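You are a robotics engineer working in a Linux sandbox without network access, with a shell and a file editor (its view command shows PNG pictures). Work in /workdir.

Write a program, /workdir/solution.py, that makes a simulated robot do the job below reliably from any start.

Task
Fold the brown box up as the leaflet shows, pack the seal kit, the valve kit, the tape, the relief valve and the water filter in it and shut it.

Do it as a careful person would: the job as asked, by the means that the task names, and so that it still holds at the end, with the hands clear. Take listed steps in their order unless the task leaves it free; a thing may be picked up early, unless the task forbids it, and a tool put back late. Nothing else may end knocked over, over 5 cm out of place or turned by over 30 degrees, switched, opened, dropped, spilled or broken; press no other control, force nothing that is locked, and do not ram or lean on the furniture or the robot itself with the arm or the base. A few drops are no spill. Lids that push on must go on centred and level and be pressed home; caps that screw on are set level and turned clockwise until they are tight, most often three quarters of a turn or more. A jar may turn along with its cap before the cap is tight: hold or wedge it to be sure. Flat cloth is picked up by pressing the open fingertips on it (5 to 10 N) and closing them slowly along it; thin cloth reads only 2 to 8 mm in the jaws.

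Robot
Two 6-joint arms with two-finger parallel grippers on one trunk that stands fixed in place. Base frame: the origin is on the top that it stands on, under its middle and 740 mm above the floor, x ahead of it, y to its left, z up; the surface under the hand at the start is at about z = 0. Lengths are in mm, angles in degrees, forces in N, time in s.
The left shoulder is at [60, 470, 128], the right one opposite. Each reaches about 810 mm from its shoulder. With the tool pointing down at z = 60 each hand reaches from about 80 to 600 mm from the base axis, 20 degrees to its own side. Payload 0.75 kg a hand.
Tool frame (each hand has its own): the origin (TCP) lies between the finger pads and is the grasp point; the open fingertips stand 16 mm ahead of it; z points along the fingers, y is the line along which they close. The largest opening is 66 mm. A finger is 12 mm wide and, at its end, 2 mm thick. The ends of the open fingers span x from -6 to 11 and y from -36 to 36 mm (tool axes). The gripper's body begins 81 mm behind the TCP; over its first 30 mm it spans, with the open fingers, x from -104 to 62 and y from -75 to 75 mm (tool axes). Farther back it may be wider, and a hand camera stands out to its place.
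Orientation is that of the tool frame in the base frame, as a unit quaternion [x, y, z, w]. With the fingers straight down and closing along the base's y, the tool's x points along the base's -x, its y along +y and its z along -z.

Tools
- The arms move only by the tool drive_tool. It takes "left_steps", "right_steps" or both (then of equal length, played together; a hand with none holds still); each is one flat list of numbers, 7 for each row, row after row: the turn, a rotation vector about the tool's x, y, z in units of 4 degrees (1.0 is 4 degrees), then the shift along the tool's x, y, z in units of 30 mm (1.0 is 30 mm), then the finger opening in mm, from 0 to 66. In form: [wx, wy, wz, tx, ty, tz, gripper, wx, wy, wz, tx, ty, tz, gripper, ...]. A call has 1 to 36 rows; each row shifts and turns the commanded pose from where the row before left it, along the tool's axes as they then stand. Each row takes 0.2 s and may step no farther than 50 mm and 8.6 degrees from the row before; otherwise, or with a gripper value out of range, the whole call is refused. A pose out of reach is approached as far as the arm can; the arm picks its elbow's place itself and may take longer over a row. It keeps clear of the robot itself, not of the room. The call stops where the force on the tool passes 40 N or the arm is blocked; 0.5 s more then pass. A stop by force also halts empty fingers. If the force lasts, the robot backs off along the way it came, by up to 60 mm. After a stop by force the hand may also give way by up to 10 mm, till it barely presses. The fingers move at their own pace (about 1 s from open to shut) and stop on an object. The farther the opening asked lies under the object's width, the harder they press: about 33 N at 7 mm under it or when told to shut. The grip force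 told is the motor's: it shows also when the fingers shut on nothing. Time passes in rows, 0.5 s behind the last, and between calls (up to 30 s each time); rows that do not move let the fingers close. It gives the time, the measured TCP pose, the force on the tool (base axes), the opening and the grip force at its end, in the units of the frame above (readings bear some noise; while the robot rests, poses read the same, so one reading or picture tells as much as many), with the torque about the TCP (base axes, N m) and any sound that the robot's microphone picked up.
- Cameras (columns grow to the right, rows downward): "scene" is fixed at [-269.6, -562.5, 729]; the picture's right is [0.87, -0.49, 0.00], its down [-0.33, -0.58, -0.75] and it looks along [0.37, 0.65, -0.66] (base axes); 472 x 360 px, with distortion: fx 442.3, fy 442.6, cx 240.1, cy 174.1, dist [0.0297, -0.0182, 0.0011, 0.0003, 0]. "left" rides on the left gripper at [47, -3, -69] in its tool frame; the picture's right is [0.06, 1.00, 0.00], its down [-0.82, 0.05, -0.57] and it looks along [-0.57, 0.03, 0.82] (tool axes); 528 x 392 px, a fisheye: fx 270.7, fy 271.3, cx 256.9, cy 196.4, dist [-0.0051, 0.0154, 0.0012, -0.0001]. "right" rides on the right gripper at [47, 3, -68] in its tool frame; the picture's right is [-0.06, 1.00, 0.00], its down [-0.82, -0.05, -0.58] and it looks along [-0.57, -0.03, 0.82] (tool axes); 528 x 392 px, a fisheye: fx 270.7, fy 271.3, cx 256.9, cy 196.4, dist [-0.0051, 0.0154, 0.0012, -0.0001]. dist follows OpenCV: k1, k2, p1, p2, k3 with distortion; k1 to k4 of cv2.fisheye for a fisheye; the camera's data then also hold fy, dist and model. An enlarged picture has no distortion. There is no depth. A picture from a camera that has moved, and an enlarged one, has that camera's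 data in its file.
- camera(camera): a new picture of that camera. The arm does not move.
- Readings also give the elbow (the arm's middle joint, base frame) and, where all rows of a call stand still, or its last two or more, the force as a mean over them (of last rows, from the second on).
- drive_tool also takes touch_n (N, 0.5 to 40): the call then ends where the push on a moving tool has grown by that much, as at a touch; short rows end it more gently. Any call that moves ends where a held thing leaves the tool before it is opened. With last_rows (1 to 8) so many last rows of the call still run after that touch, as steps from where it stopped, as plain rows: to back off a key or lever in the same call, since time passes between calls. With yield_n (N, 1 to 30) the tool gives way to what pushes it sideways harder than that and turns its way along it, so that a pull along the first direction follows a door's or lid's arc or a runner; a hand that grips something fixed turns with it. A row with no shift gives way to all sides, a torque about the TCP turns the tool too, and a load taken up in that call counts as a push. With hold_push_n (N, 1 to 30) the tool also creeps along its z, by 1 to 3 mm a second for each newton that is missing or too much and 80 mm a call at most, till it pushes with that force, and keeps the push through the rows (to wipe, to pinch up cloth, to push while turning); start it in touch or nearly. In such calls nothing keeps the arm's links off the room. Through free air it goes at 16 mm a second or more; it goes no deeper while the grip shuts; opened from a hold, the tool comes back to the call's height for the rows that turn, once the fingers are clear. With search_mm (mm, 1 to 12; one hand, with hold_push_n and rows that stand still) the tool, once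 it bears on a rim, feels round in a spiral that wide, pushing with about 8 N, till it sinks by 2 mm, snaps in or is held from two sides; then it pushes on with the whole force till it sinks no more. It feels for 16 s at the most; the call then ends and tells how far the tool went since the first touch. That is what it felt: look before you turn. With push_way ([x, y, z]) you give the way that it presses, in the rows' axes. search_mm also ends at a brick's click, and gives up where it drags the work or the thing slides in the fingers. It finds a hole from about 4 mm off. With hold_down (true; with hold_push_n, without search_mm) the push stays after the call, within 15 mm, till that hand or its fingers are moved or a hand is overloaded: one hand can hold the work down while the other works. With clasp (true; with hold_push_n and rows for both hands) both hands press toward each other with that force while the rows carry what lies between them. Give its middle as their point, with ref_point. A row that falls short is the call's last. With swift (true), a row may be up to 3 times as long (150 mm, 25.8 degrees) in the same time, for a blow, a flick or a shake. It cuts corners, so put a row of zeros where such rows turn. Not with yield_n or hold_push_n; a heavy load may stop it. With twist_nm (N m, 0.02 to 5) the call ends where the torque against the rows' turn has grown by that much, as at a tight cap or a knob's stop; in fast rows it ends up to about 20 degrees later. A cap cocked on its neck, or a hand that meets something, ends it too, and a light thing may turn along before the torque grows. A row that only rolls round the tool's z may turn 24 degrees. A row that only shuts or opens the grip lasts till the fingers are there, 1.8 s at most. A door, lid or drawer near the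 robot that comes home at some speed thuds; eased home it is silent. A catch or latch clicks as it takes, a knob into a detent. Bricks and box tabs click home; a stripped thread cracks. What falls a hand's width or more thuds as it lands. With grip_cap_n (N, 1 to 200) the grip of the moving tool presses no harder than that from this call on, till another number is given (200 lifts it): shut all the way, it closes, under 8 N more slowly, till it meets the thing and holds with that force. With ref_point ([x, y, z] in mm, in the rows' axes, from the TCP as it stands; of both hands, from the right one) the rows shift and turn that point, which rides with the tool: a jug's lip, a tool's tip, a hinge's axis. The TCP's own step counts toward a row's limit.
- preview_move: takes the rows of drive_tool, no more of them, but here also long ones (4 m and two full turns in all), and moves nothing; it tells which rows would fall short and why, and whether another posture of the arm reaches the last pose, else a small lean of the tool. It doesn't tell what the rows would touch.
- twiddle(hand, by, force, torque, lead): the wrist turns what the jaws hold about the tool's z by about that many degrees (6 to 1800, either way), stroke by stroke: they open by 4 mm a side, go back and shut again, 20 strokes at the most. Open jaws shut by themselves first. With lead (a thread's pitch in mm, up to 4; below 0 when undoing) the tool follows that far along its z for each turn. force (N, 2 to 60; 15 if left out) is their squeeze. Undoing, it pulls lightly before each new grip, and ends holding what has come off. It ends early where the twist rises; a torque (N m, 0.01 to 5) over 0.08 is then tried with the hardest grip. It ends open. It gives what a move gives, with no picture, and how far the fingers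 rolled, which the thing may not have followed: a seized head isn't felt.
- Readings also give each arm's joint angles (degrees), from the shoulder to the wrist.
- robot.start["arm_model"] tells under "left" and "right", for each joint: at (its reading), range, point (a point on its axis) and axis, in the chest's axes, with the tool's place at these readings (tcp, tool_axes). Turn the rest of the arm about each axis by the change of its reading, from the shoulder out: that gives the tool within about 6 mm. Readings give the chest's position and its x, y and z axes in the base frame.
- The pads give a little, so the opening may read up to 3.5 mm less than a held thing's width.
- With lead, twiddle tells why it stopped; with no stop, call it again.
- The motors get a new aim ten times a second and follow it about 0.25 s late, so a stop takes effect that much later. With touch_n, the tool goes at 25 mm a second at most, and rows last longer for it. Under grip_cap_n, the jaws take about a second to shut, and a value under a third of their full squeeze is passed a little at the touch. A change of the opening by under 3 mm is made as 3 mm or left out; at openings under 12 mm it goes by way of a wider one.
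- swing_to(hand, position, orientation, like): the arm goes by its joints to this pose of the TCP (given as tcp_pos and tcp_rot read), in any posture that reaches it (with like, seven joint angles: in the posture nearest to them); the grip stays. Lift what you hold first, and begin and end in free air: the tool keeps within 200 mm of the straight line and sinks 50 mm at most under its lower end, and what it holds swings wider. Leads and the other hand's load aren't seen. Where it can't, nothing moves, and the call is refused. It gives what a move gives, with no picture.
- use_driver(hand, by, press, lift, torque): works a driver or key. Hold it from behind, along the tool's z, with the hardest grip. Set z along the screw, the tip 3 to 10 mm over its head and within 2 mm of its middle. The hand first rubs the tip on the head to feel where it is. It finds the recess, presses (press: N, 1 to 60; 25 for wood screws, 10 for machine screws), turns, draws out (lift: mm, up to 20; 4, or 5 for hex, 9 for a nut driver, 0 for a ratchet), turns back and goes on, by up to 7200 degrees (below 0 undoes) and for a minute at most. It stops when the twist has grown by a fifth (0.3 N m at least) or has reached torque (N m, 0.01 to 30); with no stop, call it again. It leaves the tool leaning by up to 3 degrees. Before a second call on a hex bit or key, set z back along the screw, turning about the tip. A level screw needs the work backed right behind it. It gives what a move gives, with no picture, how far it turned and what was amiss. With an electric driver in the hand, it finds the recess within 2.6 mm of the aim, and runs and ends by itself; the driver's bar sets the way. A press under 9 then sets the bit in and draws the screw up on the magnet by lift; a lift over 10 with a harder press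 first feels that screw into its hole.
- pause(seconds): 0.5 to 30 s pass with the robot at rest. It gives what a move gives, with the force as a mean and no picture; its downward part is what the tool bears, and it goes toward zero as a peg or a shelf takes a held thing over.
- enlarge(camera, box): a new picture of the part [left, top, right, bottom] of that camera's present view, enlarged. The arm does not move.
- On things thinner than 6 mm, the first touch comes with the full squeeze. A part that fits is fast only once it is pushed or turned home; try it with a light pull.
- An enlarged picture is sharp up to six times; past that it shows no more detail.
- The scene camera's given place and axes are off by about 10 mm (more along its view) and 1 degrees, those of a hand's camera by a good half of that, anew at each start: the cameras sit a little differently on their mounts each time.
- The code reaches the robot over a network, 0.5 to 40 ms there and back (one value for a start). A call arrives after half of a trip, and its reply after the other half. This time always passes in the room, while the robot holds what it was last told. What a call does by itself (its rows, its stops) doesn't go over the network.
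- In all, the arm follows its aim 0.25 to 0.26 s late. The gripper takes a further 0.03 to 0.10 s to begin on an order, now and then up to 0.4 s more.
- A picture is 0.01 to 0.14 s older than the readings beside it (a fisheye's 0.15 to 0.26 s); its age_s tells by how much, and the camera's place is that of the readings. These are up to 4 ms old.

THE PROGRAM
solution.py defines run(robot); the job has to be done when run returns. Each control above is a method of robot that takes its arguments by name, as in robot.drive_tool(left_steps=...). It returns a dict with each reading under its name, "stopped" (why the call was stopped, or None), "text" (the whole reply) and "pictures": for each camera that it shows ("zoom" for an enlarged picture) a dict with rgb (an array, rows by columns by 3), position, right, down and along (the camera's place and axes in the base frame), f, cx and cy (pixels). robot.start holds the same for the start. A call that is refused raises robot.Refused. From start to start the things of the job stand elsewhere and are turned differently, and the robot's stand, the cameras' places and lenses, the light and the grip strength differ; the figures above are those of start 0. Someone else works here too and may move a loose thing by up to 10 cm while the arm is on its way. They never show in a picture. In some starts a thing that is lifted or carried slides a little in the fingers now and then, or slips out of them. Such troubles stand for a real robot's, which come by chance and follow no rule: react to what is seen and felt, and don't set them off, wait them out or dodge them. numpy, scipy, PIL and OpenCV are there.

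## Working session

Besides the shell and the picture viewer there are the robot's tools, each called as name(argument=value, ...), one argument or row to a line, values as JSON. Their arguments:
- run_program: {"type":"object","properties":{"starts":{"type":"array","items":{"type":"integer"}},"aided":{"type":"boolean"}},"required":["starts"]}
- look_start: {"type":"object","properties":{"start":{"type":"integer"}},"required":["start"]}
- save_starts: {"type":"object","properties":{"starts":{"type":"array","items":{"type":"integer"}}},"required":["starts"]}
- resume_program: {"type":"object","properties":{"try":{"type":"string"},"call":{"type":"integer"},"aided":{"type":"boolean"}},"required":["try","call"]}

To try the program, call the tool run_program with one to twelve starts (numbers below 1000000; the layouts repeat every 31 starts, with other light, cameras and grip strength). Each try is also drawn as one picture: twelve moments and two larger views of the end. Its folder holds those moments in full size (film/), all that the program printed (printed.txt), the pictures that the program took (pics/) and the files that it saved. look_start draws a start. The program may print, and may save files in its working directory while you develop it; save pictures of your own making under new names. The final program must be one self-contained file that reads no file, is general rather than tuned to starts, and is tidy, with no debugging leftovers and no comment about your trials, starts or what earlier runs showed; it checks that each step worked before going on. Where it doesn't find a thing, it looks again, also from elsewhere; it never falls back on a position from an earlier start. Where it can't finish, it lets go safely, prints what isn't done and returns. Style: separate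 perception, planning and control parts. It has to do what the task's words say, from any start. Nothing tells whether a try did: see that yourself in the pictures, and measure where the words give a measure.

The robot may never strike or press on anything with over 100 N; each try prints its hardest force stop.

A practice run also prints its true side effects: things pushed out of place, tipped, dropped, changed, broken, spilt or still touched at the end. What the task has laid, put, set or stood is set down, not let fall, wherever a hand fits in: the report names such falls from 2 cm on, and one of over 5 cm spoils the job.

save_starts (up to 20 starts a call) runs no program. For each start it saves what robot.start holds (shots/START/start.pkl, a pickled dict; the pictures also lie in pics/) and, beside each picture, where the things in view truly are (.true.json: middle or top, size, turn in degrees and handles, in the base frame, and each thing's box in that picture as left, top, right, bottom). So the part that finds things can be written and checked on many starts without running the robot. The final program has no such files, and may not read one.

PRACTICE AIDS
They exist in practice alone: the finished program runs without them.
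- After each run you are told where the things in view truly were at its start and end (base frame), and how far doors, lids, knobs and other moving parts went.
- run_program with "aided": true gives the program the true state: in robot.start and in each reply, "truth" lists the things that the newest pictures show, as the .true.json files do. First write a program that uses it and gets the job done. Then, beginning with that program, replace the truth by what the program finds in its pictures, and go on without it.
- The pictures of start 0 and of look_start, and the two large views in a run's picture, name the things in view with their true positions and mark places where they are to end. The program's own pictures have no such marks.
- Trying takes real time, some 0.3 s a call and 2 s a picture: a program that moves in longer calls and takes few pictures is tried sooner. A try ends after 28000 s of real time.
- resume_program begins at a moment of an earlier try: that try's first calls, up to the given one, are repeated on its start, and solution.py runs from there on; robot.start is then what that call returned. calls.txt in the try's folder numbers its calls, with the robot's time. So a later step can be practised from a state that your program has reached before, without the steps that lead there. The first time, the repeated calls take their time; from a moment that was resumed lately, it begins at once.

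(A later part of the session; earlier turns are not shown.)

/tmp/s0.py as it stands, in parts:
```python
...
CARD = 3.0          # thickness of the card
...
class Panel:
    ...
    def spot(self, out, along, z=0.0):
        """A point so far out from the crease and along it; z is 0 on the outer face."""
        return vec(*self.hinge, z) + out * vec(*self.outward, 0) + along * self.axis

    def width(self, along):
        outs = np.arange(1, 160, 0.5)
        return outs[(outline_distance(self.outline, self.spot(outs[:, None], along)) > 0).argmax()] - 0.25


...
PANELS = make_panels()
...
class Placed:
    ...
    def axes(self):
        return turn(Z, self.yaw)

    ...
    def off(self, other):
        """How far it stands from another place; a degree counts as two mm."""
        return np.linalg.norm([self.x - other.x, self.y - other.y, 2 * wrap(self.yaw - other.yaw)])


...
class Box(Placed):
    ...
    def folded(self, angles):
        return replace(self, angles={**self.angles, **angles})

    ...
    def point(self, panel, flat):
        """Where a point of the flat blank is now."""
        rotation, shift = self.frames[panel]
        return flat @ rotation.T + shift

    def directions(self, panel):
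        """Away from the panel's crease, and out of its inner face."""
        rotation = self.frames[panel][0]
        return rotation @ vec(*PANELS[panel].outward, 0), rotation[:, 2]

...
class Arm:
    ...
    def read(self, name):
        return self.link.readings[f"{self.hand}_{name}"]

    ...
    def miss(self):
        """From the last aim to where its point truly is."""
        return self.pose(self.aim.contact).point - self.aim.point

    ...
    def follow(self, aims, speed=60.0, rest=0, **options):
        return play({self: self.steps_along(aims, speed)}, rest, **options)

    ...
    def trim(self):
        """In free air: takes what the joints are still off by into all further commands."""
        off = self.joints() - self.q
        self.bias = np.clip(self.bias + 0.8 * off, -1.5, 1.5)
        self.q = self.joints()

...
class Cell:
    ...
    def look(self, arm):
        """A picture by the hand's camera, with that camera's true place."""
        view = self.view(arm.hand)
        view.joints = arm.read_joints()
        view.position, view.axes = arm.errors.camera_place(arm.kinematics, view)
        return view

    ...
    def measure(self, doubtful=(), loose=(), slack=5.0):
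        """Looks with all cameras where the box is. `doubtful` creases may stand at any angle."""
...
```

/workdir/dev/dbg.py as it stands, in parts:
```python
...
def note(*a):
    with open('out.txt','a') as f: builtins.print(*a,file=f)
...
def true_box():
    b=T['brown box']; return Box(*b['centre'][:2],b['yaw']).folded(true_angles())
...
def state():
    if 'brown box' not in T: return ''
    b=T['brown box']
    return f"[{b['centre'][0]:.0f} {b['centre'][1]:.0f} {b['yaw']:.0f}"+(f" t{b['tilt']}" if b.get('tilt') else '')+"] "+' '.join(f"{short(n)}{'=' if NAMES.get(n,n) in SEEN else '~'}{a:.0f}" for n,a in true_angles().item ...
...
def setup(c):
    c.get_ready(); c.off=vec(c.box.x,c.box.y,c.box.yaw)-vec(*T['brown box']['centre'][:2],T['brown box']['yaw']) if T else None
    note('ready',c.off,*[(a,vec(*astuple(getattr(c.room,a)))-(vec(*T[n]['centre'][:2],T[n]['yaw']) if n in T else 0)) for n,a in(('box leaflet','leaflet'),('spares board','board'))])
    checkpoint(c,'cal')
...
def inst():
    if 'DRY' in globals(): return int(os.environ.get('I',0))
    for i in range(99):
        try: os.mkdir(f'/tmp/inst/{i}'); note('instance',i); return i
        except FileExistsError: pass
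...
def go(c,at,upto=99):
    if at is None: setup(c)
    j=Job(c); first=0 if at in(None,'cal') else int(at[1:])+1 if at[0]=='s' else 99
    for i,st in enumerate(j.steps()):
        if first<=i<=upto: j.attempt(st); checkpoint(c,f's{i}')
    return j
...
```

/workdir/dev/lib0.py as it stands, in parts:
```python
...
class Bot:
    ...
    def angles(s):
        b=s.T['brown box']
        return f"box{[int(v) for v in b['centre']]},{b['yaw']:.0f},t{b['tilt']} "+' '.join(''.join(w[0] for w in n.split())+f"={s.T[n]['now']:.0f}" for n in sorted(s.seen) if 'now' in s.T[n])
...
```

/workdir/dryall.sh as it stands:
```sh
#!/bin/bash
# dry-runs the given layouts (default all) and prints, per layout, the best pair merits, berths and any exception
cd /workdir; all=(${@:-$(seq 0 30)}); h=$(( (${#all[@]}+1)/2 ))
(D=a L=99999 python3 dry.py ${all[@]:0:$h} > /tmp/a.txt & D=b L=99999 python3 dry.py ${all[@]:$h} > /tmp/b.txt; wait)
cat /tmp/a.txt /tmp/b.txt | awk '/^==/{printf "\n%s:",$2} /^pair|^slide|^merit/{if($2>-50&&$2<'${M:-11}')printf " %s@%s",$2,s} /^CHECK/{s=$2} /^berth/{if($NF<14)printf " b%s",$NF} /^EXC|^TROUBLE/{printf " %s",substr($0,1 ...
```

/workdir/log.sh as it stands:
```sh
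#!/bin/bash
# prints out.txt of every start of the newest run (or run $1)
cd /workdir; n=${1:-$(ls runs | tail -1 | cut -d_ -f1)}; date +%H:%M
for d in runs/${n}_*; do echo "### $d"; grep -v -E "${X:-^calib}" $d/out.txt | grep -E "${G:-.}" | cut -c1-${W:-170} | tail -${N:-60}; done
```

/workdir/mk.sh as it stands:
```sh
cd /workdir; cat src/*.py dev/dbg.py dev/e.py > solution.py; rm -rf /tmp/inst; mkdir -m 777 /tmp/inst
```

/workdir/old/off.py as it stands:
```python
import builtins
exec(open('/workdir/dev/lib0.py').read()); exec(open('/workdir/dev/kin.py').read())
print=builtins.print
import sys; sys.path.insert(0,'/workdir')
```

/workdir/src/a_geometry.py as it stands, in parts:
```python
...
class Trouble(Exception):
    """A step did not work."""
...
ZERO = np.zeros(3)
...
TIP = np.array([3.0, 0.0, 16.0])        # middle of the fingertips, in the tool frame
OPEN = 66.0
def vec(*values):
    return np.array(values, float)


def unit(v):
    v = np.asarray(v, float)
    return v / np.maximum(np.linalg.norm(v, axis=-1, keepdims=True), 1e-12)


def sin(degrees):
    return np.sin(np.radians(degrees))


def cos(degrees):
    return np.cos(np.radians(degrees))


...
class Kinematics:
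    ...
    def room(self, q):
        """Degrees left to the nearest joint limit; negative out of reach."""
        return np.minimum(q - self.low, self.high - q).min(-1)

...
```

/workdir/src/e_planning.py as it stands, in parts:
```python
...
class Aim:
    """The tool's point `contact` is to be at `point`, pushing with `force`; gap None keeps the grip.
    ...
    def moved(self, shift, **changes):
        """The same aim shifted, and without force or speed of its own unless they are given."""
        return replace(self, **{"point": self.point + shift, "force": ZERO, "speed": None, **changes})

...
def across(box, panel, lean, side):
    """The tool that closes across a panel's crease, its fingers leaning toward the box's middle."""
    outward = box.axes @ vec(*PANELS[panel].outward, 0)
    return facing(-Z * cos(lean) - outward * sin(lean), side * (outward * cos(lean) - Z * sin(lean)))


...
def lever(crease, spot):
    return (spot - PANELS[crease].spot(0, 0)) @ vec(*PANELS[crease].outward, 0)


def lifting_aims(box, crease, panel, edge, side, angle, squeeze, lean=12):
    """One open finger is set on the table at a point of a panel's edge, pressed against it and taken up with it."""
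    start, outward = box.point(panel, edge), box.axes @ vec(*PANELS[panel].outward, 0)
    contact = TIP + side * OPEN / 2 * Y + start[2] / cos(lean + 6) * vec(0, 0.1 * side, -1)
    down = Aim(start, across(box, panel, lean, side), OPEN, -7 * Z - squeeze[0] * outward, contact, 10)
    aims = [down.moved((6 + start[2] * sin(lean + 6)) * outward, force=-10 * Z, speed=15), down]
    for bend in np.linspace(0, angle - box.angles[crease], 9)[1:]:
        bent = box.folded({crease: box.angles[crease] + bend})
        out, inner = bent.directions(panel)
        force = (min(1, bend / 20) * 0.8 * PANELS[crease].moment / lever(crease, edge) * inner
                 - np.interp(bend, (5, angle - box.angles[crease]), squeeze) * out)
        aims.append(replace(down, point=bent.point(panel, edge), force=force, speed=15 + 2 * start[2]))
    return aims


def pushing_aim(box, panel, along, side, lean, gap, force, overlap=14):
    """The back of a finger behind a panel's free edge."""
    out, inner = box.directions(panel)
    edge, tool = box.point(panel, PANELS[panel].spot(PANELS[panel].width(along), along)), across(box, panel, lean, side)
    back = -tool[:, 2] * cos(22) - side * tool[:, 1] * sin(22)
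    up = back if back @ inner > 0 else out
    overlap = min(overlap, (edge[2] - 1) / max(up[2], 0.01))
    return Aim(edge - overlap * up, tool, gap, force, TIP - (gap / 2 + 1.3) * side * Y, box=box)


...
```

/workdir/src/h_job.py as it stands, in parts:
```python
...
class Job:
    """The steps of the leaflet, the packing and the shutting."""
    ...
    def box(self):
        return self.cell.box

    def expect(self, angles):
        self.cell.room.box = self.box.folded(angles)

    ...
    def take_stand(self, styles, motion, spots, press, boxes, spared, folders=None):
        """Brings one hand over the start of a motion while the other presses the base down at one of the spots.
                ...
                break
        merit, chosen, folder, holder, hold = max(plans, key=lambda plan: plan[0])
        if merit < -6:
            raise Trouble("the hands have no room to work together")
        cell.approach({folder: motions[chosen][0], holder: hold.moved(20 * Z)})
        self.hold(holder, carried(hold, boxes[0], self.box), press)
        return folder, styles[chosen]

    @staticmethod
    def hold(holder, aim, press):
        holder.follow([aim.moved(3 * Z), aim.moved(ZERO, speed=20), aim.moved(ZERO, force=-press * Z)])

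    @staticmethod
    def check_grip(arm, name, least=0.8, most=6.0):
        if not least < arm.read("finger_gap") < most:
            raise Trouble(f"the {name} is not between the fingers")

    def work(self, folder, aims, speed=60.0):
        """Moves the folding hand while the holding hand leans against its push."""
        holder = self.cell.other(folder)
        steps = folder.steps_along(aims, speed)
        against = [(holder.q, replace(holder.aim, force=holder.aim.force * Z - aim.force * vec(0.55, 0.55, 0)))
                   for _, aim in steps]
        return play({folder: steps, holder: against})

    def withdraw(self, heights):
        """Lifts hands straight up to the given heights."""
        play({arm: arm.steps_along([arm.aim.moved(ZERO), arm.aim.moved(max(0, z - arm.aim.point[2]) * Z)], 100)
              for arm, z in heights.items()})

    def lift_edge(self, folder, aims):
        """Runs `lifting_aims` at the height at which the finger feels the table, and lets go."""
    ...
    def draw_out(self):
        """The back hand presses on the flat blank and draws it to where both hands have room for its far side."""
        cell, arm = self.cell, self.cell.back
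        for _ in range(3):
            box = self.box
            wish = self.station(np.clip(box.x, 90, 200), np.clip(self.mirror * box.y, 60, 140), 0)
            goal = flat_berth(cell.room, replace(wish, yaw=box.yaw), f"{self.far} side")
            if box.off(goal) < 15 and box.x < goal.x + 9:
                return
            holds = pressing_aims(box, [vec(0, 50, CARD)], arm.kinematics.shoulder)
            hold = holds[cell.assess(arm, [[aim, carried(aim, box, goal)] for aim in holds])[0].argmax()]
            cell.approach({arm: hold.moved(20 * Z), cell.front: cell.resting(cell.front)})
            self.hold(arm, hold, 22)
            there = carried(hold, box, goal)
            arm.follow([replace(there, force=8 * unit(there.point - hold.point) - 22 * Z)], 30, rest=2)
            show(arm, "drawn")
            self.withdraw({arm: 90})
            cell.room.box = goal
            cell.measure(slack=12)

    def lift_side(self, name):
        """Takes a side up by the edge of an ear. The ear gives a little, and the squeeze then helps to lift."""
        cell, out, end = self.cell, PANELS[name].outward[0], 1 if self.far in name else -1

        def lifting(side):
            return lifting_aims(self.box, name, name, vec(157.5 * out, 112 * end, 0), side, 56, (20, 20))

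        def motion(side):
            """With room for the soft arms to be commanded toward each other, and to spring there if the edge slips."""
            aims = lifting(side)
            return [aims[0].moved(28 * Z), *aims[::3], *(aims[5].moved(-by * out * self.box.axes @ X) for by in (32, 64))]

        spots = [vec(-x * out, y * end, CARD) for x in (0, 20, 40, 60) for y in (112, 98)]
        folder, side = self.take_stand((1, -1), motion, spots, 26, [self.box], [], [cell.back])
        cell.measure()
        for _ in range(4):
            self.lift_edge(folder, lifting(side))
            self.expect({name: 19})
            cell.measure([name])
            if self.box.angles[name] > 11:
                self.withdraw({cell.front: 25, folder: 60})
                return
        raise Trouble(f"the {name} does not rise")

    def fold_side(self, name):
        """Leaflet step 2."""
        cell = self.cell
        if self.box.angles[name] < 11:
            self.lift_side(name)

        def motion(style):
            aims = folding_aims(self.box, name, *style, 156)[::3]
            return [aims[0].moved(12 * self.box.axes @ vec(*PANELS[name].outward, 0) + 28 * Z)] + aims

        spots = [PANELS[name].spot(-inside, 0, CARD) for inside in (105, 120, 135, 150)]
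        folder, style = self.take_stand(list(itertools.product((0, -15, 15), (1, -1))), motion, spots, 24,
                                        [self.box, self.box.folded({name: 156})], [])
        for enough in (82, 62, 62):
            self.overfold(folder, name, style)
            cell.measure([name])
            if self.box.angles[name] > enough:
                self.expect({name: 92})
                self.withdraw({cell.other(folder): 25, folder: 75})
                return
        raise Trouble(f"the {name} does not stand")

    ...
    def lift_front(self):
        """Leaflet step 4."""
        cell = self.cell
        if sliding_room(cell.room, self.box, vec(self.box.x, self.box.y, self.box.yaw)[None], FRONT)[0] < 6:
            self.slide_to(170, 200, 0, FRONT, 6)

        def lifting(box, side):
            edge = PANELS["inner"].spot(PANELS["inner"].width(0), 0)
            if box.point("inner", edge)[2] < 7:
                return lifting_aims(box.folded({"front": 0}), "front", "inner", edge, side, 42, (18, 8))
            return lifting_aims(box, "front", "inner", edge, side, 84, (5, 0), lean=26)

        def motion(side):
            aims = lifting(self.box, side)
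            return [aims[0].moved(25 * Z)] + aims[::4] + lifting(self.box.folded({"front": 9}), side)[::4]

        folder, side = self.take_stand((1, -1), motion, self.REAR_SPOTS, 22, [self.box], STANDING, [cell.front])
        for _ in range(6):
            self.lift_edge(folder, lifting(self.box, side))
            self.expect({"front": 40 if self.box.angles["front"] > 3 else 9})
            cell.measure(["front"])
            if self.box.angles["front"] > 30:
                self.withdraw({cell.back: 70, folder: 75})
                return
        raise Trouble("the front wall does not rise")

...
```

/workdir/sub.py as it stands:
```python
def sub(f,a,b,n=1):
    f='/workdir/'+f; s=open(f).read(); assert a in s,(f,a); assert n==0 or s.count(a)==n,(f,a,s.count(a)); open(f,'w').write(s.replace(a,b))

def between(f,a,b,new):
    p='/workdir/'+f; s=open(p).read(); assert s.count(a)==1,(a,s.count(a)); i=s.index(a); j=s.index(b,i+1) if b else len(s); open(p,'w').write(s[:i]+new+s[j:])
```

```bash
cd /workdir && cp -r src src_v6 && cat > dev/e.py <<'E'
def exp(c,at):
    if at is None: setup(c)
    j=Job(c); name=j.far+' side'; out=PANELS[name].outward[0]; I=inst()
    j.draw_out()
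    def aimof(side,kind,lean,s,N,level=0.,back=0.,press=0.):
        b=j.box.folded({name:s}); o,inner=b.directions(name); outward=j.box.axes@vec(out,0,0)
        tool=across(j.box,name,lean,side); gap=0.; contact=TIP-side*2.5*Y
        if kind=='in': gap=OPEN; contact=TIP+side*33*Y
        if kind=='in20': gap=30.; contact=TIP+side*15*Y
        return Aim(b.point(name,vec(159.5*out,0,0))+level*Z+back*outward,tool,gap,-N*o+min(1,max(0,s-j.box.angles[name])/13)*4*inner-press*Z,contact,15)
    def motion(side):
        return [aimof(side,'cl',8,0,0).moved(28*Z),aimof(side,'cl',25,0,0),aimof(side,'cl',-12,10,0),aimof(side,'cl',-12,30,0).moved(-30*out*j.box.axes@X)]
    spots=[vec(-x*out,0,CARD) for x in (0,20,40)]
    f,side=j.take_stand((1,-1),motion,spots,26,[j.box],[],[c.back]); h=c.front
    def ang(): return T[name]['now'] if name in SEEN else -T.get(name,{'now':99})['now']-100
    def start(kind,lean,N):
        if 'DRY' not in globals():
            c.look(f); tb=true_box(); c.room.box=replace(j.box,x=tb.x+c.off[0],y=tb.y+c.off[1],yaw=tb.yaw+c.off[2]).folded({name:tb.angles[name]})
        s0=j.box.angles[name]
        j.work(f,[aimof(side,kind,lean,s0,0,12,7).moved(ZERO)]); f.trim()
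        f.follow([aimof(side,kind,lean,0,0,0,7,10)]); level=np.clip(f.miss()[2],-2,3)-53*sin(s0)
        j.work(f,[aimof(side,kind,lean,s0,N,level,0,7)]); return s0,level
    V=[('cl',8),('cl',0),('cl',-8),('cl',15),('cl',25),('in',12),('in',6),('in',22),('cl',4),('cl',-4)]
    V=V[3*I:]+V[:3*I]
    for kind,lean in V:
        s0,level=start(kind,lean,18); o=[f'{kind}{lean} s0={s0:.1f} lv{level:.1f} dx{(f.miss()@j.box.axes)[0]:.1f}']
        for N in (18,14,11,8,6,4):
            j.work(f,[aimof(side,kind,lean,s0+10,N,level)]); a=ang()
            o.append(f"N{N}({(vec(*f.read('wrist_force'))@j.box.axes)[0]:.0f}):{a:.1f}")
            if -50<a<s0+2: break
        note(*o,state()[:16])
        j.work(f,[aimof(side,kind,lean,s0+12,0,level,6)])
    lean,N,turning=[(0,14,0),(8,14,.7),(4,12,.4),(-4,16,0)][I]
    s0,level=start('cl',lean,N); o=[f'ALL {lean} {N} {turning}']
    for s in range(6,49,6):
        j.work(f,[aimof(side,'cl',max(-14,lean-turning*s),s0+s,N,level)]); o.append(f'{s}:{ang():.1f}')
    note(*o,state()[:16])
E
./mk.sh; python3 dry.py 3 | cut -c1-150 | tail -5
```

```text
cl4 s0=0.0 lv-2.0 dx-29.0 N18(0):0.0 [88 169 15] 
cl-4 s0=0.0 lv-2.0 dx-26.4 N18(0):0.0 [88 169 15] 
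ALL 0 14 0 6:0.0 12:0.0 18:0.0 24:0.0 30:0.0 36:0.0 42:0.0 48:0.0 [88 169 15] 
real 3 cpu 4 [88 169 15] 
```

run_program(
  starts=[313,328,317,323],
  aided=true,
)

```text
start 313: the program ran to its end; ended at 93 s after 49 calls; force stops 0; side effects: none; picture: runs/066_start313/film.png
truly, at the start (base frame, mm): brown box middle [88.0, 169.0, 2.0], turned 15.0 degrees; seal kit middle [29.0, -149.0, 22.0], turned -14.0 degrees; brown box inside top [87.0, 171.0, 3.0], turned 15.0 degrees; valve kit middle [9.0, -247.0, 22.0], turned -9.0 degrees; tape middle [127.0, -170.0, 21.0], turned -102.0 degrees; relief valve middle [112.0, -269.0, 23.0], turned -102.0 degrees; water filter middle [205.0, -237.0, 23.0], turned -12.0 degrees; brown box right lid wing middle [151.0, 408.0, 2.0], turned to 0.0 degrees (shut 90.0, open 0.0); brown box right back ear middle [189.0, 307.0, 2.0], turned to 0.0 degrees (shut 90.0, open 0.0); orange t-shirt middle [617.0, -284.0, 46.0], its own corners (two of the hem, then the upper outer ends) [[518.0, -241.0, 2.0], [550.0, -259.0, 1.0], [520.0, -323.0, 30.0], [520.0, -309.0, 4.0]], the middle of its top edge [675.0, -305.0, 79.0], 12% lying open; brown box right side middle [216.0, 203.0, 2.0], turned to 0.0 degrees (shut 90.0, open 0.0); box leaflet middle [390.0, 80.0, 133.0], turned -92.0 degrees
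truly, at the end (base frame, mm): brown box middle [71.0, 142.0, 2.0], turned 16.0 degrees; seal kit middle [29.0, -149.0, 22.0], turned -14.0 degrees; brown box inside top [71.0, 143.0, 3.0], turned 16.0 degrees; valve kit middle [9.0, -247.0, 22.0], turned -9.0 degrees; tape middle [127.0, -170.0, 21.0], turned -102.0 degrees; relief valve middle [112.0, -269.0, 23.0], turned -102.0 degrees; water filter middle [205.0, -237.0, 23.0], turned -12.0 degrees; spares board middle [102.0, -216.0, 6.0], turned -102.0 degrees; brown box right back ear middle [170.0, 281.0, 2.0], turned to 0.1 degrees (shut 90.0, open 0.0); brown box right side middle [199.0, 178.0, 2.0], turned to 0.2 degrees (shut 90.0, open 0.0); brown box back wall middle [42.0, 246.0, 2.0], turned to 0.0 degrees (shut 90.0, open 0.0); brown box right lid wing middle [130.0, 382.0, 2.0], turned to 0.0 degrees (shut 90.0, open 0.0); brown box right front ear middle [228.0, 74.0, 2.0], turned to -0.0 degrees (shut 90.0, open 0.0); brown box lid middle [14.0, 345.0, 2.0], turned to -0.0 degrees (shut 90.0, open 0.0); brown box front wall middle [100.0, 38.0, 2.0], turned to 0.0 degrees (shut 90.0, open 0.0); box leaflet middle [390.0, 80.0, 133.0], turned -92.0 degrees
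truly, parts that move: brown box right lid wing turns from 90 (shut) to 0 (open) degrees: 0 at the start, 0 to 0 on the way, 0 at the end; brown box right back ear turns from 90 (shut) to 0 (open) degrees: 0 at the start, 0 to 0.1 on the way, 0.1 at the end; brown box right side turns from 90 (shut) to 0 (open) degrees: 0 at the start, 0 to 0.2 on the way, 0.2 at the end; brown box back wall turns from 90 (shut) to 0 (open) degrees: -0 at the start, -0 to -0 on the way, 0 at the end; brown box right front ear turns from 90 (shut) to 0 (open) degrees: -0 at the start, -0 to -0 on the way, -0 at the end; brown box front wall turns from 90 (shut) to 0 (open) degrees: -0 at the start, -0 to -0 on the way, 0 at the end; brown box lid turns from 90 (shut) to 0 (open) degrees: 0 at the start, 0 to 0 on the way, -0 at the end; brown box left back ear turns from 90 (shut) to 0 (open) degrees: 0 at the start, 0 to 0.1 on the way, 0.1 at the end

start 328: the program ran to its end; ended at 96 s after 44 calls; force stops 1, the hardest at 40 N; side effects: kit box is still touched; picture: runs/066_start328/film.png
truly, at the start (base frame, mm): brown box middle [60.0, 172.0, 2.0], turned -20.0 degrees; seal kit middle [13.0, -190.0, 22.0], turned -8.0 degrees; brown box inside top [60.0, 174.0, 3.0], turned -20.0 degrees; valve kit middle [3.0, -289.0, 22.0], turned -3.0 degrees; tape middle [112.0, -200.0, 21.0], turned -96.0 degrees; relief valve middle [107.0, -300.0, 23.0], turned -96.0 degrees; water filter middle [197.0, -259.0, 23.0], turned -6.0 degrees; brown box right lid wing middle [247.0, 333.0, 2.0], turned to 0.0 degrees (shut 90.0, open 0.0); brown box lid flap middle [164.0, 464.0, 2.0], turned to 0.0 degrees (shut 90.0, open 0.0); brown box lid middle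 [131.0, 371.0, 2.0], turned to 0.0 degrees (shut 90.0, open 0.0); brown box right back ear middle [221.0, 229.0, 2.0], turned to 0.0 degrees (shut 90.0, open 0.0); box leaflet middle [395.0, 109.0, 133.0], turned -97.0 degrees; spares board middle [92.0, -248.0, 6.0], turned -96.0 degrees; brown box back wall middle [96.0, 274.0, 2.0], turned to -0.0 degrees (shut 90.0, open 0.0); brown box left lid wing middle [16.0, 416.0, 2.0], turned to 0.0 degrees (shut 90.0, open 0.0); orange t-shirt middle [616.0, -284.0, 46.0], its own corners (two of the hem, then the upper outer ends) [[518.0, -241.0, 2.0], [550.0, -260.0, 1.0], [520.0, -324.0, 30.0], [520.0, -309.0, 4.0]], the middle of its top edge [675.0, -305.0, 79.0], 12% lying open
truly, at the end (base frame, mm): brown box middle [60.0, 169.0, 2.0], turned -20.0 degrees; seal kit middle [13.0, -190.0, 22.0], turned -8.0 degrees; brown box inside top [61.0, 170.0, 3.0], turned -20.0 degrees; valve kit middle [3.0, -289.0, 22.0], turned -3.0 degrees; tape middle [112.0, -200.0, 21.0], turned -96.0 degrees; relief valve middle [107.0, -300.0, 23.0], turned -96.0 degrees; water filter middle [197.0, -259.0, 23.0], turned -6.0 degrees; brown box back wall middle [97.0, 271.0, 2.0], turned to 0.1 degrees (shut 90.0, open 0.0); brown box right side middle [185.0, 124.0, 2.0], turned to 0.1 degrees (shut 90.0, open 0.0); brown box right back ear middle [222.0, 225.0, 2.0], turned to 0.2 degrees (shut 90.0, open 0.0); brown box left side middle [-65.0, 214.0, 2.0], turned to 0.1 degrees (shut 90.0, open 0.0); brown box left back ear middle [-29.0, 315.0, 2.0], turned to 0.1 degrees (shut 90.0, open 0.0); brown box front wall middle [23.0, 67.0, 2.0], turned to 0.1 degrees (shut 90.0, open 0.0); brown box lid middle [132.0, 368.0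, 2.0], turned to -0.1 degrees (shut 90.0, open 0.0); brown box wall top middle [13.0, 39.0, 2.0], turned to -0.0 degrees (shut 90.0, open 0.0); brown box right front ear middle [149.0, 23.0, 2.0], turned to -0.0 degrees (shut 90.0, open 0.0)
truly, parts that move: brown box right lid wing turns from 90 (shut) to 0 (open) degrees: 0 at the start, 0 to 0 on the way, 0 at the end; brown box lid flap turns from 90 (shut) to 0 (open) degrees: 0 at the start, 0 to 0 on the way, 0 at the end; brown box lid turns from 90 (shut) to 0 (open) degrees: 0 at the start, -0.1 to 0 on the way, -0.1 at the end; brown box right back ear turns from 90 (shut) to 0 (open) degrees: 0 at the start, 0 to 0.2 on the way, 0.2 at the end; brown box back wall turns from 90 (shut) to 0 (open) degrees: -0 at the start, -0 to 0.1 on the way, 0.1 at the end; brown box left lid wing turns from 90 (shut) to 0 (open) degrees: 0 at the start, 0 to 0 on the way, 0 at the end; brown box right side turns from 90 (shut) to 0 (open) degrees: 0 at the start, 0 to 0.1 on the way, 0.1 at the end; brown box right front ear turns from 90 (shut) to 0 (open) degrees: -0 at the start, -0 to -0 on the way, -0 at the end

start 317: the program ran to its end; ended at 222 s after 165 calls; force stops 0; side effects: kit box is still touched; kit box right side is still touched; picture: runs/066_start317/film.png
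truly, at the start (base frame, mm): brown box middle [32.0, 149.0, 2.0], turned 0.0 degrees; seal kit middle [20.0, -194.0, 22.0], turned -12.0 degrees; brown box inside top [32.0, 151.0, 3.0], turned 0.0 degrees; valve kit middle [4.0, -292.0, 22.0], turned -7.0 degrees; tape middle [119.0, -210.0, 21.0], turned -100.0 degrees; relief valve middle [107.0, -310.0, 23.0], turned -100.0 degrees; water filter middle [199.0, -274.0, 23.0], turned -10.0 degrees; brown box right lid wing middle [155.0, 364.0, 2.0], turned to 0.0 degrees (shut 90.0, open 0.0); orange t-shirt middle [617.0, -284.0, 46.0], its own corners (two of the hem, then the upper outer ends) [[518.0, -241.0, 2.0], [550.0, -259.0, 1.0], [520.0, -323.0, 30.0], [520.0, -309.0, 4.0]], the middle of its top edge [675.0, -305.0, 79.0], 12% lying open; brown box right back ear middle [165.0, 257.0, 2.0], turned to 0.0 degrees (shut 90.0, open 0.0); spares board middle [96.0, -257.0, 6.0], turned -100.0 degrees
truly, at the end (base frame, mm): brown box middle [85.0, 138.0, 2.0], turned 3.0 degrees; seal kit middle [20.0, -194.0, 22.0], turned -12.0 degrees; brown box inside top [85.0, 140.0, 3.0], turned 3.0 degrees; valve kit middle [4.0, -292.0, 22.0], turned -7.0 degrees; tape middle [119.0, -210.0, 21.0], turned -100.0 degrees; relief valve middle [107.0, -310.0, 23.0], turned -100.0 degrees; water filter middle [199.0, -274.0, 23.0], turned -10.0 degrees; brown box right side middle [197.0, 144.0, 28.0], turned to 78.3 degrees (shut 90.0, open 0.0); brown box front wall middle [91.0, 30.0, 2.0], turned to 0.4 degrees (shut 90.0, open 0.0); brown box right front ear middle [202.0, 37.0, 27.0], turned to 0.1 degrees (shut 90.0, open 0.0); brown box right back ear middle [191.0, 251.0, 27.0], turned to 0.2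 degrees (shut 90.0, open 0.0); brown box left side middle [-48.0, 131.0, 2.0], turned to 0.4 degrees (shut 90.0, open 0.0); brown box back wall middle [79.0, 246.0, 2.0], turned to 0.1 degrees (shut 90.0, open 0.0); brown box wall top middle [92.0, 0.0, 2.0], turned to -0.0 degrees (shut 90.0, open 0.0); brown box left front ear middle [-42.0, 24.0, 2.0], turned to 0.3 degrees (shut 90.0, open 0.0); brown box inner wall middle [94.0, -29.0, 2.0], turned to -0.0 degrees (shut 90.0, open 0.0)
truly, parts that move: brown box right lid wing turns from 90 (shut) to 0 (open) degrees: 0 at the start, 0 to 0.1 on the way, 0.1 at the end; brown box right back ear turns from 90 (shut) to 0 (open) degrees: 0 at the start, 0 to 0.2 on the way, 0.2 at the end; brown box right side turns from 90 (shut) to 0 (open) degrees: 0 at the start, 0 to 78.3 on the way, 78.3 at the end; brown box back wall turns from 90 (shut) to 0 (open) degrees: -0 at the start, -0 to 0.2 on the way, 0.1 at the end; brown box lid turns from 90 (shut) to 0 (open) degrees: 0 at the start, 0 to 0 on the way, -0 at the end; brown box right front ear turns from 90 (shut) to 0 (open) degrees: -0 at the start, -0 to 0.2 on the way, 0.1 at the end; brown box front wall turns from 90 (shut) to 0 (open) degrees: -0 at the start, -0 to 0.5 on the way, 0.4 at the end; brown box wall top turns from 90 (shut) to 0 (open) degrees: -0 at the start, -0 to -0 on the way, -0 at the end

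start 323: the program ran to its end; ended at 181 s after 144 calls; force stops 0; side effects: kit box is still touched; picture: runs/066_start323/film.png
truly, at the start (base frame, mm): brown box middle [50.0, 166.0, 2.0], turned 8.0 degrees; seal kit middle [23.0, -132.0, 22.0], turned -4.0 degrees; brown box inside top [50.0, 168.0, 3.0], turned 8.0 degrees; valve kit middle [21.0, -232.0, 22.0], turned 1.0 degrees; tape middle [123.0, -135.0, 21.0], turned -92.0 degrees; relief valve middle [126.0, -235.0, 23.0], turned -92.0 degrees; water filter middle [212.0, -188.0, 23.0], turned -2.0 degrees; brown box right lid wing middle [139.0, 396.0, 2.0], turned to 0.0 degrees (shut 90.0, open 0.0); brown box right back ear middle [166.0, 292.0, 2.0], turned to 0.0 degrees (shut 90.0, open 0.0); brown box right side middle [182.0, 185.0, 2.0], turned to 0.0 degrees (shut 90.0, open 0.0); orange t-shirt middle [617.0, -284.0, 46.0], its own corners (two of the hem, then the upper outer ends) [[518.0, -241.0, 2.0], [550.0, -259.0, 1.0], [520.0, -323.0, 30.0], [520.0, -309.0, 4.0]], the middle of its top edge [675.0, -305.0, 79.0], 12% lying open; spares board middle [107.0, -185.0, 6.0], turned -92.0 degrees; brown box lid middle [19.0, 375.0, 2.0], turned to 0.0 degrees (shut 90.0, open 0.0); box leaflet middle [431.0, 46.0, 133.0], turned -94.0 degrees
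truly, at the end (base frame, mm): brown box middle [90.0, 147.0, 2.0], turned 9.0 degrees; seal kit middle [23.0, -132.0, 22.0], turned -4.0 degrees; brown box inside top [90.0, 148.0, 3.0], turned 9.0 degrees; valve kit middle [21.0, -232.0, 22.0], turned 1.0 degrees; water filter middle [212.0, -188.0, 23.0], turned -2.0 degrees; brown box right side middle [222.0, 167.0, 3.0], turned to 3.7 degrees (shut 90.0, open 0.0); brown box front wall middle [106.0, 40.0, 2.0], turned to 0.1 degrees (shut 90.0, open 0.0); brown box right front ear middle [238.0, 60.0, 3.0], turned to 0.0 degrees (shut 90.0, open 0.0); brown box left side middle [-42.0, 127.0, 2.0], turned to 0.2 degrees (shut 90.0, open 0.0); brown box back wall middle [74.0, 254.0, 2.0], turned to 0.0 degrees (shut 90.0, open 0.0); brown box right back ear middle [205.0, 273.0, 3.0], turned to 0.2 degrees (shut 90.0, open 0.0); brown box wall top middle [111.0, 10.0, 2.0], turned to -0.0 degrees (shut 90.0, open 0.0); brown box left front ear middle [-25.0, 20.0, 2.0], turned to 0.1 degrees (shut 90.0, open 0.0); brown box left back ear middle [-58.0, 233.0, 2.0], turned to 0.2 degrees (shut 90.0, open 0.0); brown box inner wall middle [115.0, -19.0, 2.0], turned to -0.0 degrees (shut 90.0, open 0.0); brown box lid middle [58.0, 356.0, 2.0], turned to -0.0 degrees (shut 90.0, open 0.0)
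truly, parts that move: brown box right lid wing turns from 90 (shut) to 0 (open) degrees: 0 at the start, 0 to 0 on the way, 0 at the end; brown box right back ear turns from 90 (shut) to 0 (open) degrees: 0 at the start, 0 to 0.2 on the way, 0.2 at the end; brown box right side turns from 90 (shut) to 0 (open) degrees: 0 at the start, 0 to 17.1 on the way, 3.7 at the end; brown box lid turns from 90 (shut) to 0 (open) degrees: 0 at the start, 0 to 0 on the way, -0 at the end; brown box back wall turns from 90 (shut) to 0 (open) degrees: -0 at the start, -0 to -0 on the way, 0 at the end; brown box right front ear turns from 90 (shut) to 0 (open) degrees: -0 at the start, -0 to -0 on the way, 0 at the end; brown box front wall turns from 90 (shut) to 0 (open) degrees: -0 at the start, -0 to 0.1 on the way, 0.1 at the end; brown box wall top turns from 90 (shut) to 0 (open) degrees: -0 at the start, -0 to -0 on the way, -0 at the end
```

```bash
cd /workdir && X="^calib|^meas|^ready|^CHECK|^drawn" W=175 ./log.sh
```

```text
23:49
### runs/066_start313
instance 1
pair -2.8 -6.2 8.9
EXC travel:1560 < approach:1761 < take_stand:1851 < _dts:2578 < exp:2599 < run:2529 <run_path>.Trouble: an arm has no free way
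real 169 cpu 11 [71 142 16] 
### runs/066_start317
instance 3
pair 7.9 6.6 11.6
cl-4 s0=0.2 lv-0.2 dx-1.7 N18(12):9.1 N14(10):9.8 N11(7):10.2 N8(-0):0.0 [90 136 1] 
cl8 s0=0.0 lv0.5 dx-2.1 N18(15):10.3 N14(13):10.5 N11(10):10.8 N8(1):0.0 [90 136 1] 
cl0 s0=0.0 lv-0.1 dx-1.6 N18(14):10.3 N14(10):10.8 N11(3):0.0 [90 135 1] 
cl-8 s0=0.0 lv-0.2 dx-1.1 N18(14):10.5 N14(11):10.8 N11(8):10.9 N8(1):0.0 [90 135 1] 
cl15 s0=0.0 lv1.1 dx-2.3 N18(2):0.3 [99 135 1] 
cl25 s0=0.3 lv1.4 dx-2.9 N18(14):8.4 N14(10):8.6 N11(5):9.0 N8(7):9.2 N6(5):9.2 N4(2):9.3 [98 135 1] rs=9
in12 s0=8.4 lv-7.2 dx-18.0 N18(12):21.7 N14(11):22.0 N11(6):22.1 N8(5):22.2 N6(4):22.6 N4(2):22.1 [85 138 3] rs=22
in6 s0=16.6 lv-14.9 dx-4.0 N18(13):28.0 N14(11):28.2 N11(8):28.4 N8(5):28.6 N6(4):29.0 N4(2):29.1 [85 138 3] rs=29
in22 s0=17.6 lv-15.4 dx-10.5 N18(7):37.6 N14(5):37.8 N11(5):37.3 N8(4):35.9 N6(2):33.1 N4(2):30.9 [85 138 3] rs=31
cl4 s0=17.5 lv-15.6 dx2.8 N18(14):31.3 N14(11):32.1 N11(10):32.1 N8(5):32.1 N6(7):32.1 N4(4):31.8 [85 138 3] rs=32
ALL -4 16 0 6:28.6 12:33.4 18:38.7 24:46.8 30:53.6 36:62.4 42:69.1 48:78.2 [85 138 3] rs=78
real 450 cpu 13 [85 138 3] rs=78
### runs/066_start323
instance 0
pair 14.7 14.3 16.0
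cl8 s0=0.1 lv1.6 dx-2.3 N18(14):11.5 N14(10):12.2 N11(1):0.0 [89 148 9] 
cl0 s0=0.0 lv1.0 dx-1.1 N18(13):11.2 N14(10):11.6 N11(8):11.7 N8(1):0.0 [89 147 9] 
cl-8 s0=0.0 lv0.9 dx-0.9 N18(14):10.1 N14(10):10.9 N11(7):10.9 N8(1):0.0 [89 147 9] 
cl15 s0=0.0 lv1.9 dx-2.0 N18(1):0.0 [89 147 9] 
cl25 s0=0.0 lv2.6 dx-2.4 N18(1):0.8 [90 147 9] rs=1
in12 s0=0.8 lv0.7 dx-1.1 N18(14):10.9 N14(12):12.1 N11(10):12.2 N8(7):12.3 N6(4):12.3 N4(1):0.0 [89 147 9] 
in6 s0=0.0 lv1.4 dx-0.3 N18(15):9.1 N14(12):10.4 N11(8):10.5 N8(2):0.0 [89 147 9] 
in22 s0=0.0 lv1.5 dx-0.2 N18(15):10.4 N14(1):0.0 [90 147 9] 
cl4 s0=0.0 lv1.4 dx-1.5 N18(14):10.3 N14(11):10.4 N11(1):0.0 [90 147 9] 
cl-4 s0=0.0 lv0.8 dx-1.1 N18(13):9.8 N14(10):10.1 N11(8):10.4 N8(1):0.0 [90 147 9] 
ALL 0 14 0 6:6.0 12:12.5 18:17.1 24:3.7 30:3.7 36:3.7 42:3.7 48:3.7 [90 147 9] rs=4
real 369 cpu 12 [90 147 9] rs=4
### runs/066_start328
instance 2
  ! ['stopped in row 3 (left hand): the force on the tool passed its limit at 40 N (the readings are from after the stop); the commanded pose is now the measured one']
EXC play:1500 < follow:1436 < draw_out:1919 < exp:2589 < run:2529 <run_path>.Trouble: stopped in row 3 (left hand): the force on the tool passed its limit at 40 N (the reading
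real 169 cpu 13 [60 169 -20] 
```

```bash
cd /workdir && for d in runs/05[6-9]_* runs/061_* runs/062_* runs/065_start332; do echo -n "${d#runs/}: "; grep -E "^meas.* front [-0-9]+/" $d/out.txt | sed -E 's/.* front ([-0-9]+\/[-0-9]+).*/\1/' | tr '\n' ' '; echo; done | grep -v ": $"; grep -E "TROUBLE|CHECK|^berth|^way|merit" runs/065_start332/out.txt | cut -c1-150 | uniq | sed -n 1,200p | grep -A4 -B6 TROUBLE
```

```text
059_start100: 8/3 45/36 44/36 
059_start105: 1/1 10/9 41/40 41/39 
059_start109: 1/1 8/7 41/39 41/38 
059_start143: 1/0 10/6 45/39 43/38 
059_start49: 1/-0 11/9 46/40 45/39 
059_start62: 0/-0 10/7 45/39 45/39 
061_start105: 1/1 1/1 9/9 41/40 40/39 118/90 
061_start109: 1/1 11/7 46/39 46/39 
061_start143: 10/6 45/39 43/38 
061_start221: 2/1 2/1 10/10 45/41 54/50 
061_start236: 2/0 13/8 46/40 46/40 
061_start245: -0/1 -0/0 12/8 45/41 45/40 
061_start49: -0/1 -0/1 -1/0 -1/0 -1/0 -1/-0 0/0 6/4 42/36 42/35 
062_start100: 3/0 15/9 48/42 53/42 
062_start105: 14/11 45/42 46/42 
062_start109: 2/0 10/8 44/39 44/39 
062_start120: 5/0 44/35 43/34 
062_start221: 12/10 43/42 47/44 
062_start245: -0/-0 12/9 48/40 47/39 
062_start31: 1/0 12/10 45/41 45/40 
065_start332: 3/-0 14/9 49/42 49/41 
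CHECKPOINT cal call 31 t 68.9 [88 164 -9] 
TROUBLE #91 an arm has no free way | travel < approach < take_stand < _dts < fold_side [4 140 -2] rs=18 lbe~1
CHECKPOINT s0 call 132 t 218.9 [81 137 -1] rs=92 rbe=-37 rfe=-37 lbe=1
berth [144.5 210.   -1.5] 14
way [111.1 173.9  -1.3] 14
CHECKPOINT s1 call 190 t 302.6 [153 214 1] rs=82 rbe~-36 rfe=-37 ls=93 lbe=-37 lfe=-37
```

```bash
cd /workdir && cat sub.py && python3 - <<'E'
from sub import *
f='src/e_planning.py'
between(f,"def lifting_aims(","def pushing_aim(",'''def free_edge(panel):
    return PANELS[panel].spot(PANELS[panel].width(0), 0)


def lifting_aims(box, crease, panel, side, angle, squeeze, leans=(3, -8), gap=0.0):
    """A finger is set on the table at a panel's edge, pressed against it and taken up with it.

    The back of the shut fingers has the best hold on an edge that lies flat; an open finger scoops up a raised one.
    """
    edge, rise = free_edge(panel), angle - box.angles[crease]
    start, outward = box.point(panel, edge), box.axes @ vec(*PANELS[panel].outward, 0)
    beside, slope = (gap / 2, 0.1) if gap else (-2.5, -0.25)
    contact = TIP + side * beside * Y + start[2] / cos(leans[0] + 6) * vec(0, slope * side, -1)
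    down = Aim(start, across(box, panel, leans[0], side), gap, -7 * Z - squeeze[0] * outward, contact, 10)
    aims = [down.moved((7 + start[2] * sin(leans[0] + 6)) * outward, force=-10 * Z, speed=15), down]
    for bend in np.linspace(0, rise, 9)[1:]:
        bent = box.folded({crease: box.angles[crease] + bend})
        out, inner = bent.directions(panel)
        force = (min(1, bend / 20) * 0.8 * PANELS[crease].moment / lever(crease, edge) * inner
                 - np.interp(bend, (5, rise), squeeze) * out)
        aims.append(replace(down, point=bent.point(panel, edge), force=force, speed=15 + 2 * start[2],
                            tool=across(box, panel, np.interp(bend, (0, 25), leans), side)))
    return aims


''')
f='src/h_job.py'
between(f,"    def lift_side(","    def fold_side(",'''    def lift_side(self, name):
        cell, outward = self.cell, self.box.axes @ vec(*PANELS[name].outward, 0)

        def lifting(side):
            return lifting_aims(self.box, name, name, side, 50, (19, 15))

        def motion(side):
            """With room for the soft arms to be commanded toward each other, and to spring there if the edge slips."""
            aims = lifting(side)
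            return [aims[0].moved(28 * Z), *aims[::3], aims[6].moved(-36 * outward)]

        folder, side = self.take_stand((1, -1), motion, self.spots_facing(name), 24, [self.box], [], [cell.back])
        cell.measure()
        for _ in range(4):
            self.lift_edge(folder, lifting(side))
            self.expect({name: 19})
            cell.measure([name])
            if self.box.angles[name] > 11:
                self.withdraw({cell.front: 25, folder: 60})
                return
        raise Trouble(f"the {name} does not rise")

''')
sub(f,"""        spots = [PANELS[name].spot(-inside, 0, CARD) for inside in (105, 120, 135, 150)]
        folder, style = self.take_stand(list(itertools.product((0, -15, 15), (1, -1))), motion, spots, 24,
                                        [self.box, self.box.folded({name: 156})], [])""",
"""        folder, style = self.take_stand(list(itertools.product((0, -15, 15), (1, -1))), motion, self.spots_facing(name),
                                        24, [self.box, self.box.folded({name: 156})], [])""")
sub(f,'''    @staticmethod
    def check_grip(''','''    @staticmethod
    def spots_facing(side):
        """Places on the base in line with a push on the middle of a side."""
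        return [PANELS[side].spot(-inside, 0, CARD) for inside in (105, 120, 135, 150)]

    @staticmethod
    def check_grip(''')
sub(f,'''            edge = PANELS["inner"].spot(PANELS["inner"].width(0), 0)
            if box.point("inner", edge)[2] < 7:
                return lifting_aims(box.folded({"front": 0}), "front", "inner", edge, side, 42, (18, 8))
            return lifting_aims(box, "front", "inner", edge, side, 84, (5, 0), lean=26)
''','''            if box.point("inner", free_edge("inner"))[2] < 11:
                return lifting_aims(box.folded({"front": 0}), "front", "inner", side, 42, (16, 9))
            return lifting_aims(box, "front", "inner", side, 84, (5, 0), (26, 26), OPEN)
''')
sub(f,'''40 if self.box.angles["front"] > 3 else 9''','''40 if folder.gap else 9''')
E
cat > dev/e.py <<'E'
def exp(c,at):
    if os.environ.get('ND'): Job.draw_out=lambda s:None
    j=go(c,at,int(os.environ.get('UP',99)))
E
./mk.sh; ND=1 UP=1 M=10 ./dryall.sh
```

```text
def sub(f,a,b,n=1):
    f='/workdir/'+f; s=open(f).read(); assert a in s,(f,a); assert n==0 or s.count(a)==n,(f,a,s.count(a)); open(f,'w').write(s.replace(a,b))

def between(f,a,b,new):
    p='/workdir/'+f; s=open(p).read(); assert s.count(a)==1,(a,s.count(a)); i=s.index(a); j=s.index(b,i+1) if b else len(s); open(p,'w').write(s[:i]+new+s[j:])

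0: 9.5@cal
3: 9.0@cal
7: -0.3@cal 9.6@cal
8: 7.1@cal
13: 5.6@cal
17: 7.6@cal
18: 4.5@cal 9.6@cal
19: 8.6@cal -2.2@cal -2.9@cal -2.9@cal -2.9@cal -2.9@cal EXC travel:1570 < approach:1771 < take_stand:1861 < _dts:2589 < fold_side:1972 < attempt:2
21: 9.5@cal
22: 9.6@cal 0.7@cal
23: 1.0@cal
28: 8.0@cal
```

```bash
cd /workdir && python3 - <<'E'
from sub import *
f='src/h_job.py'
sub(f,"np.clip(box.x, 90, 200), np.clip(self.mirror * box.y, 60, 140)","np.clip(box.x, 75, 200), np.clip(self.mirror * box.y, 60, 180)")
sub(f,"self.hold(arm, hold, 22)","self.hold(arm, hold, 18)")
sub(f,"force=8 * unit(there.point - hold.point) - 22 * Z","force=6 * unit(there.point - hold.point) - 18 * Z")
E
./mk.sh; UP=6 M=8 ./dryall.sh
```

```text
17: 7.6@cal
18: 5.7@cal
19: 6.4@cal
21: 7.2@cal
```

```bash
cd /workdir && cat > dev/e.py <<'E'
def exp(c,at):
    j=go(c,at,int(os.environ.get('UP',99)))
E
./mk.sh
```

```text
(no output)
```

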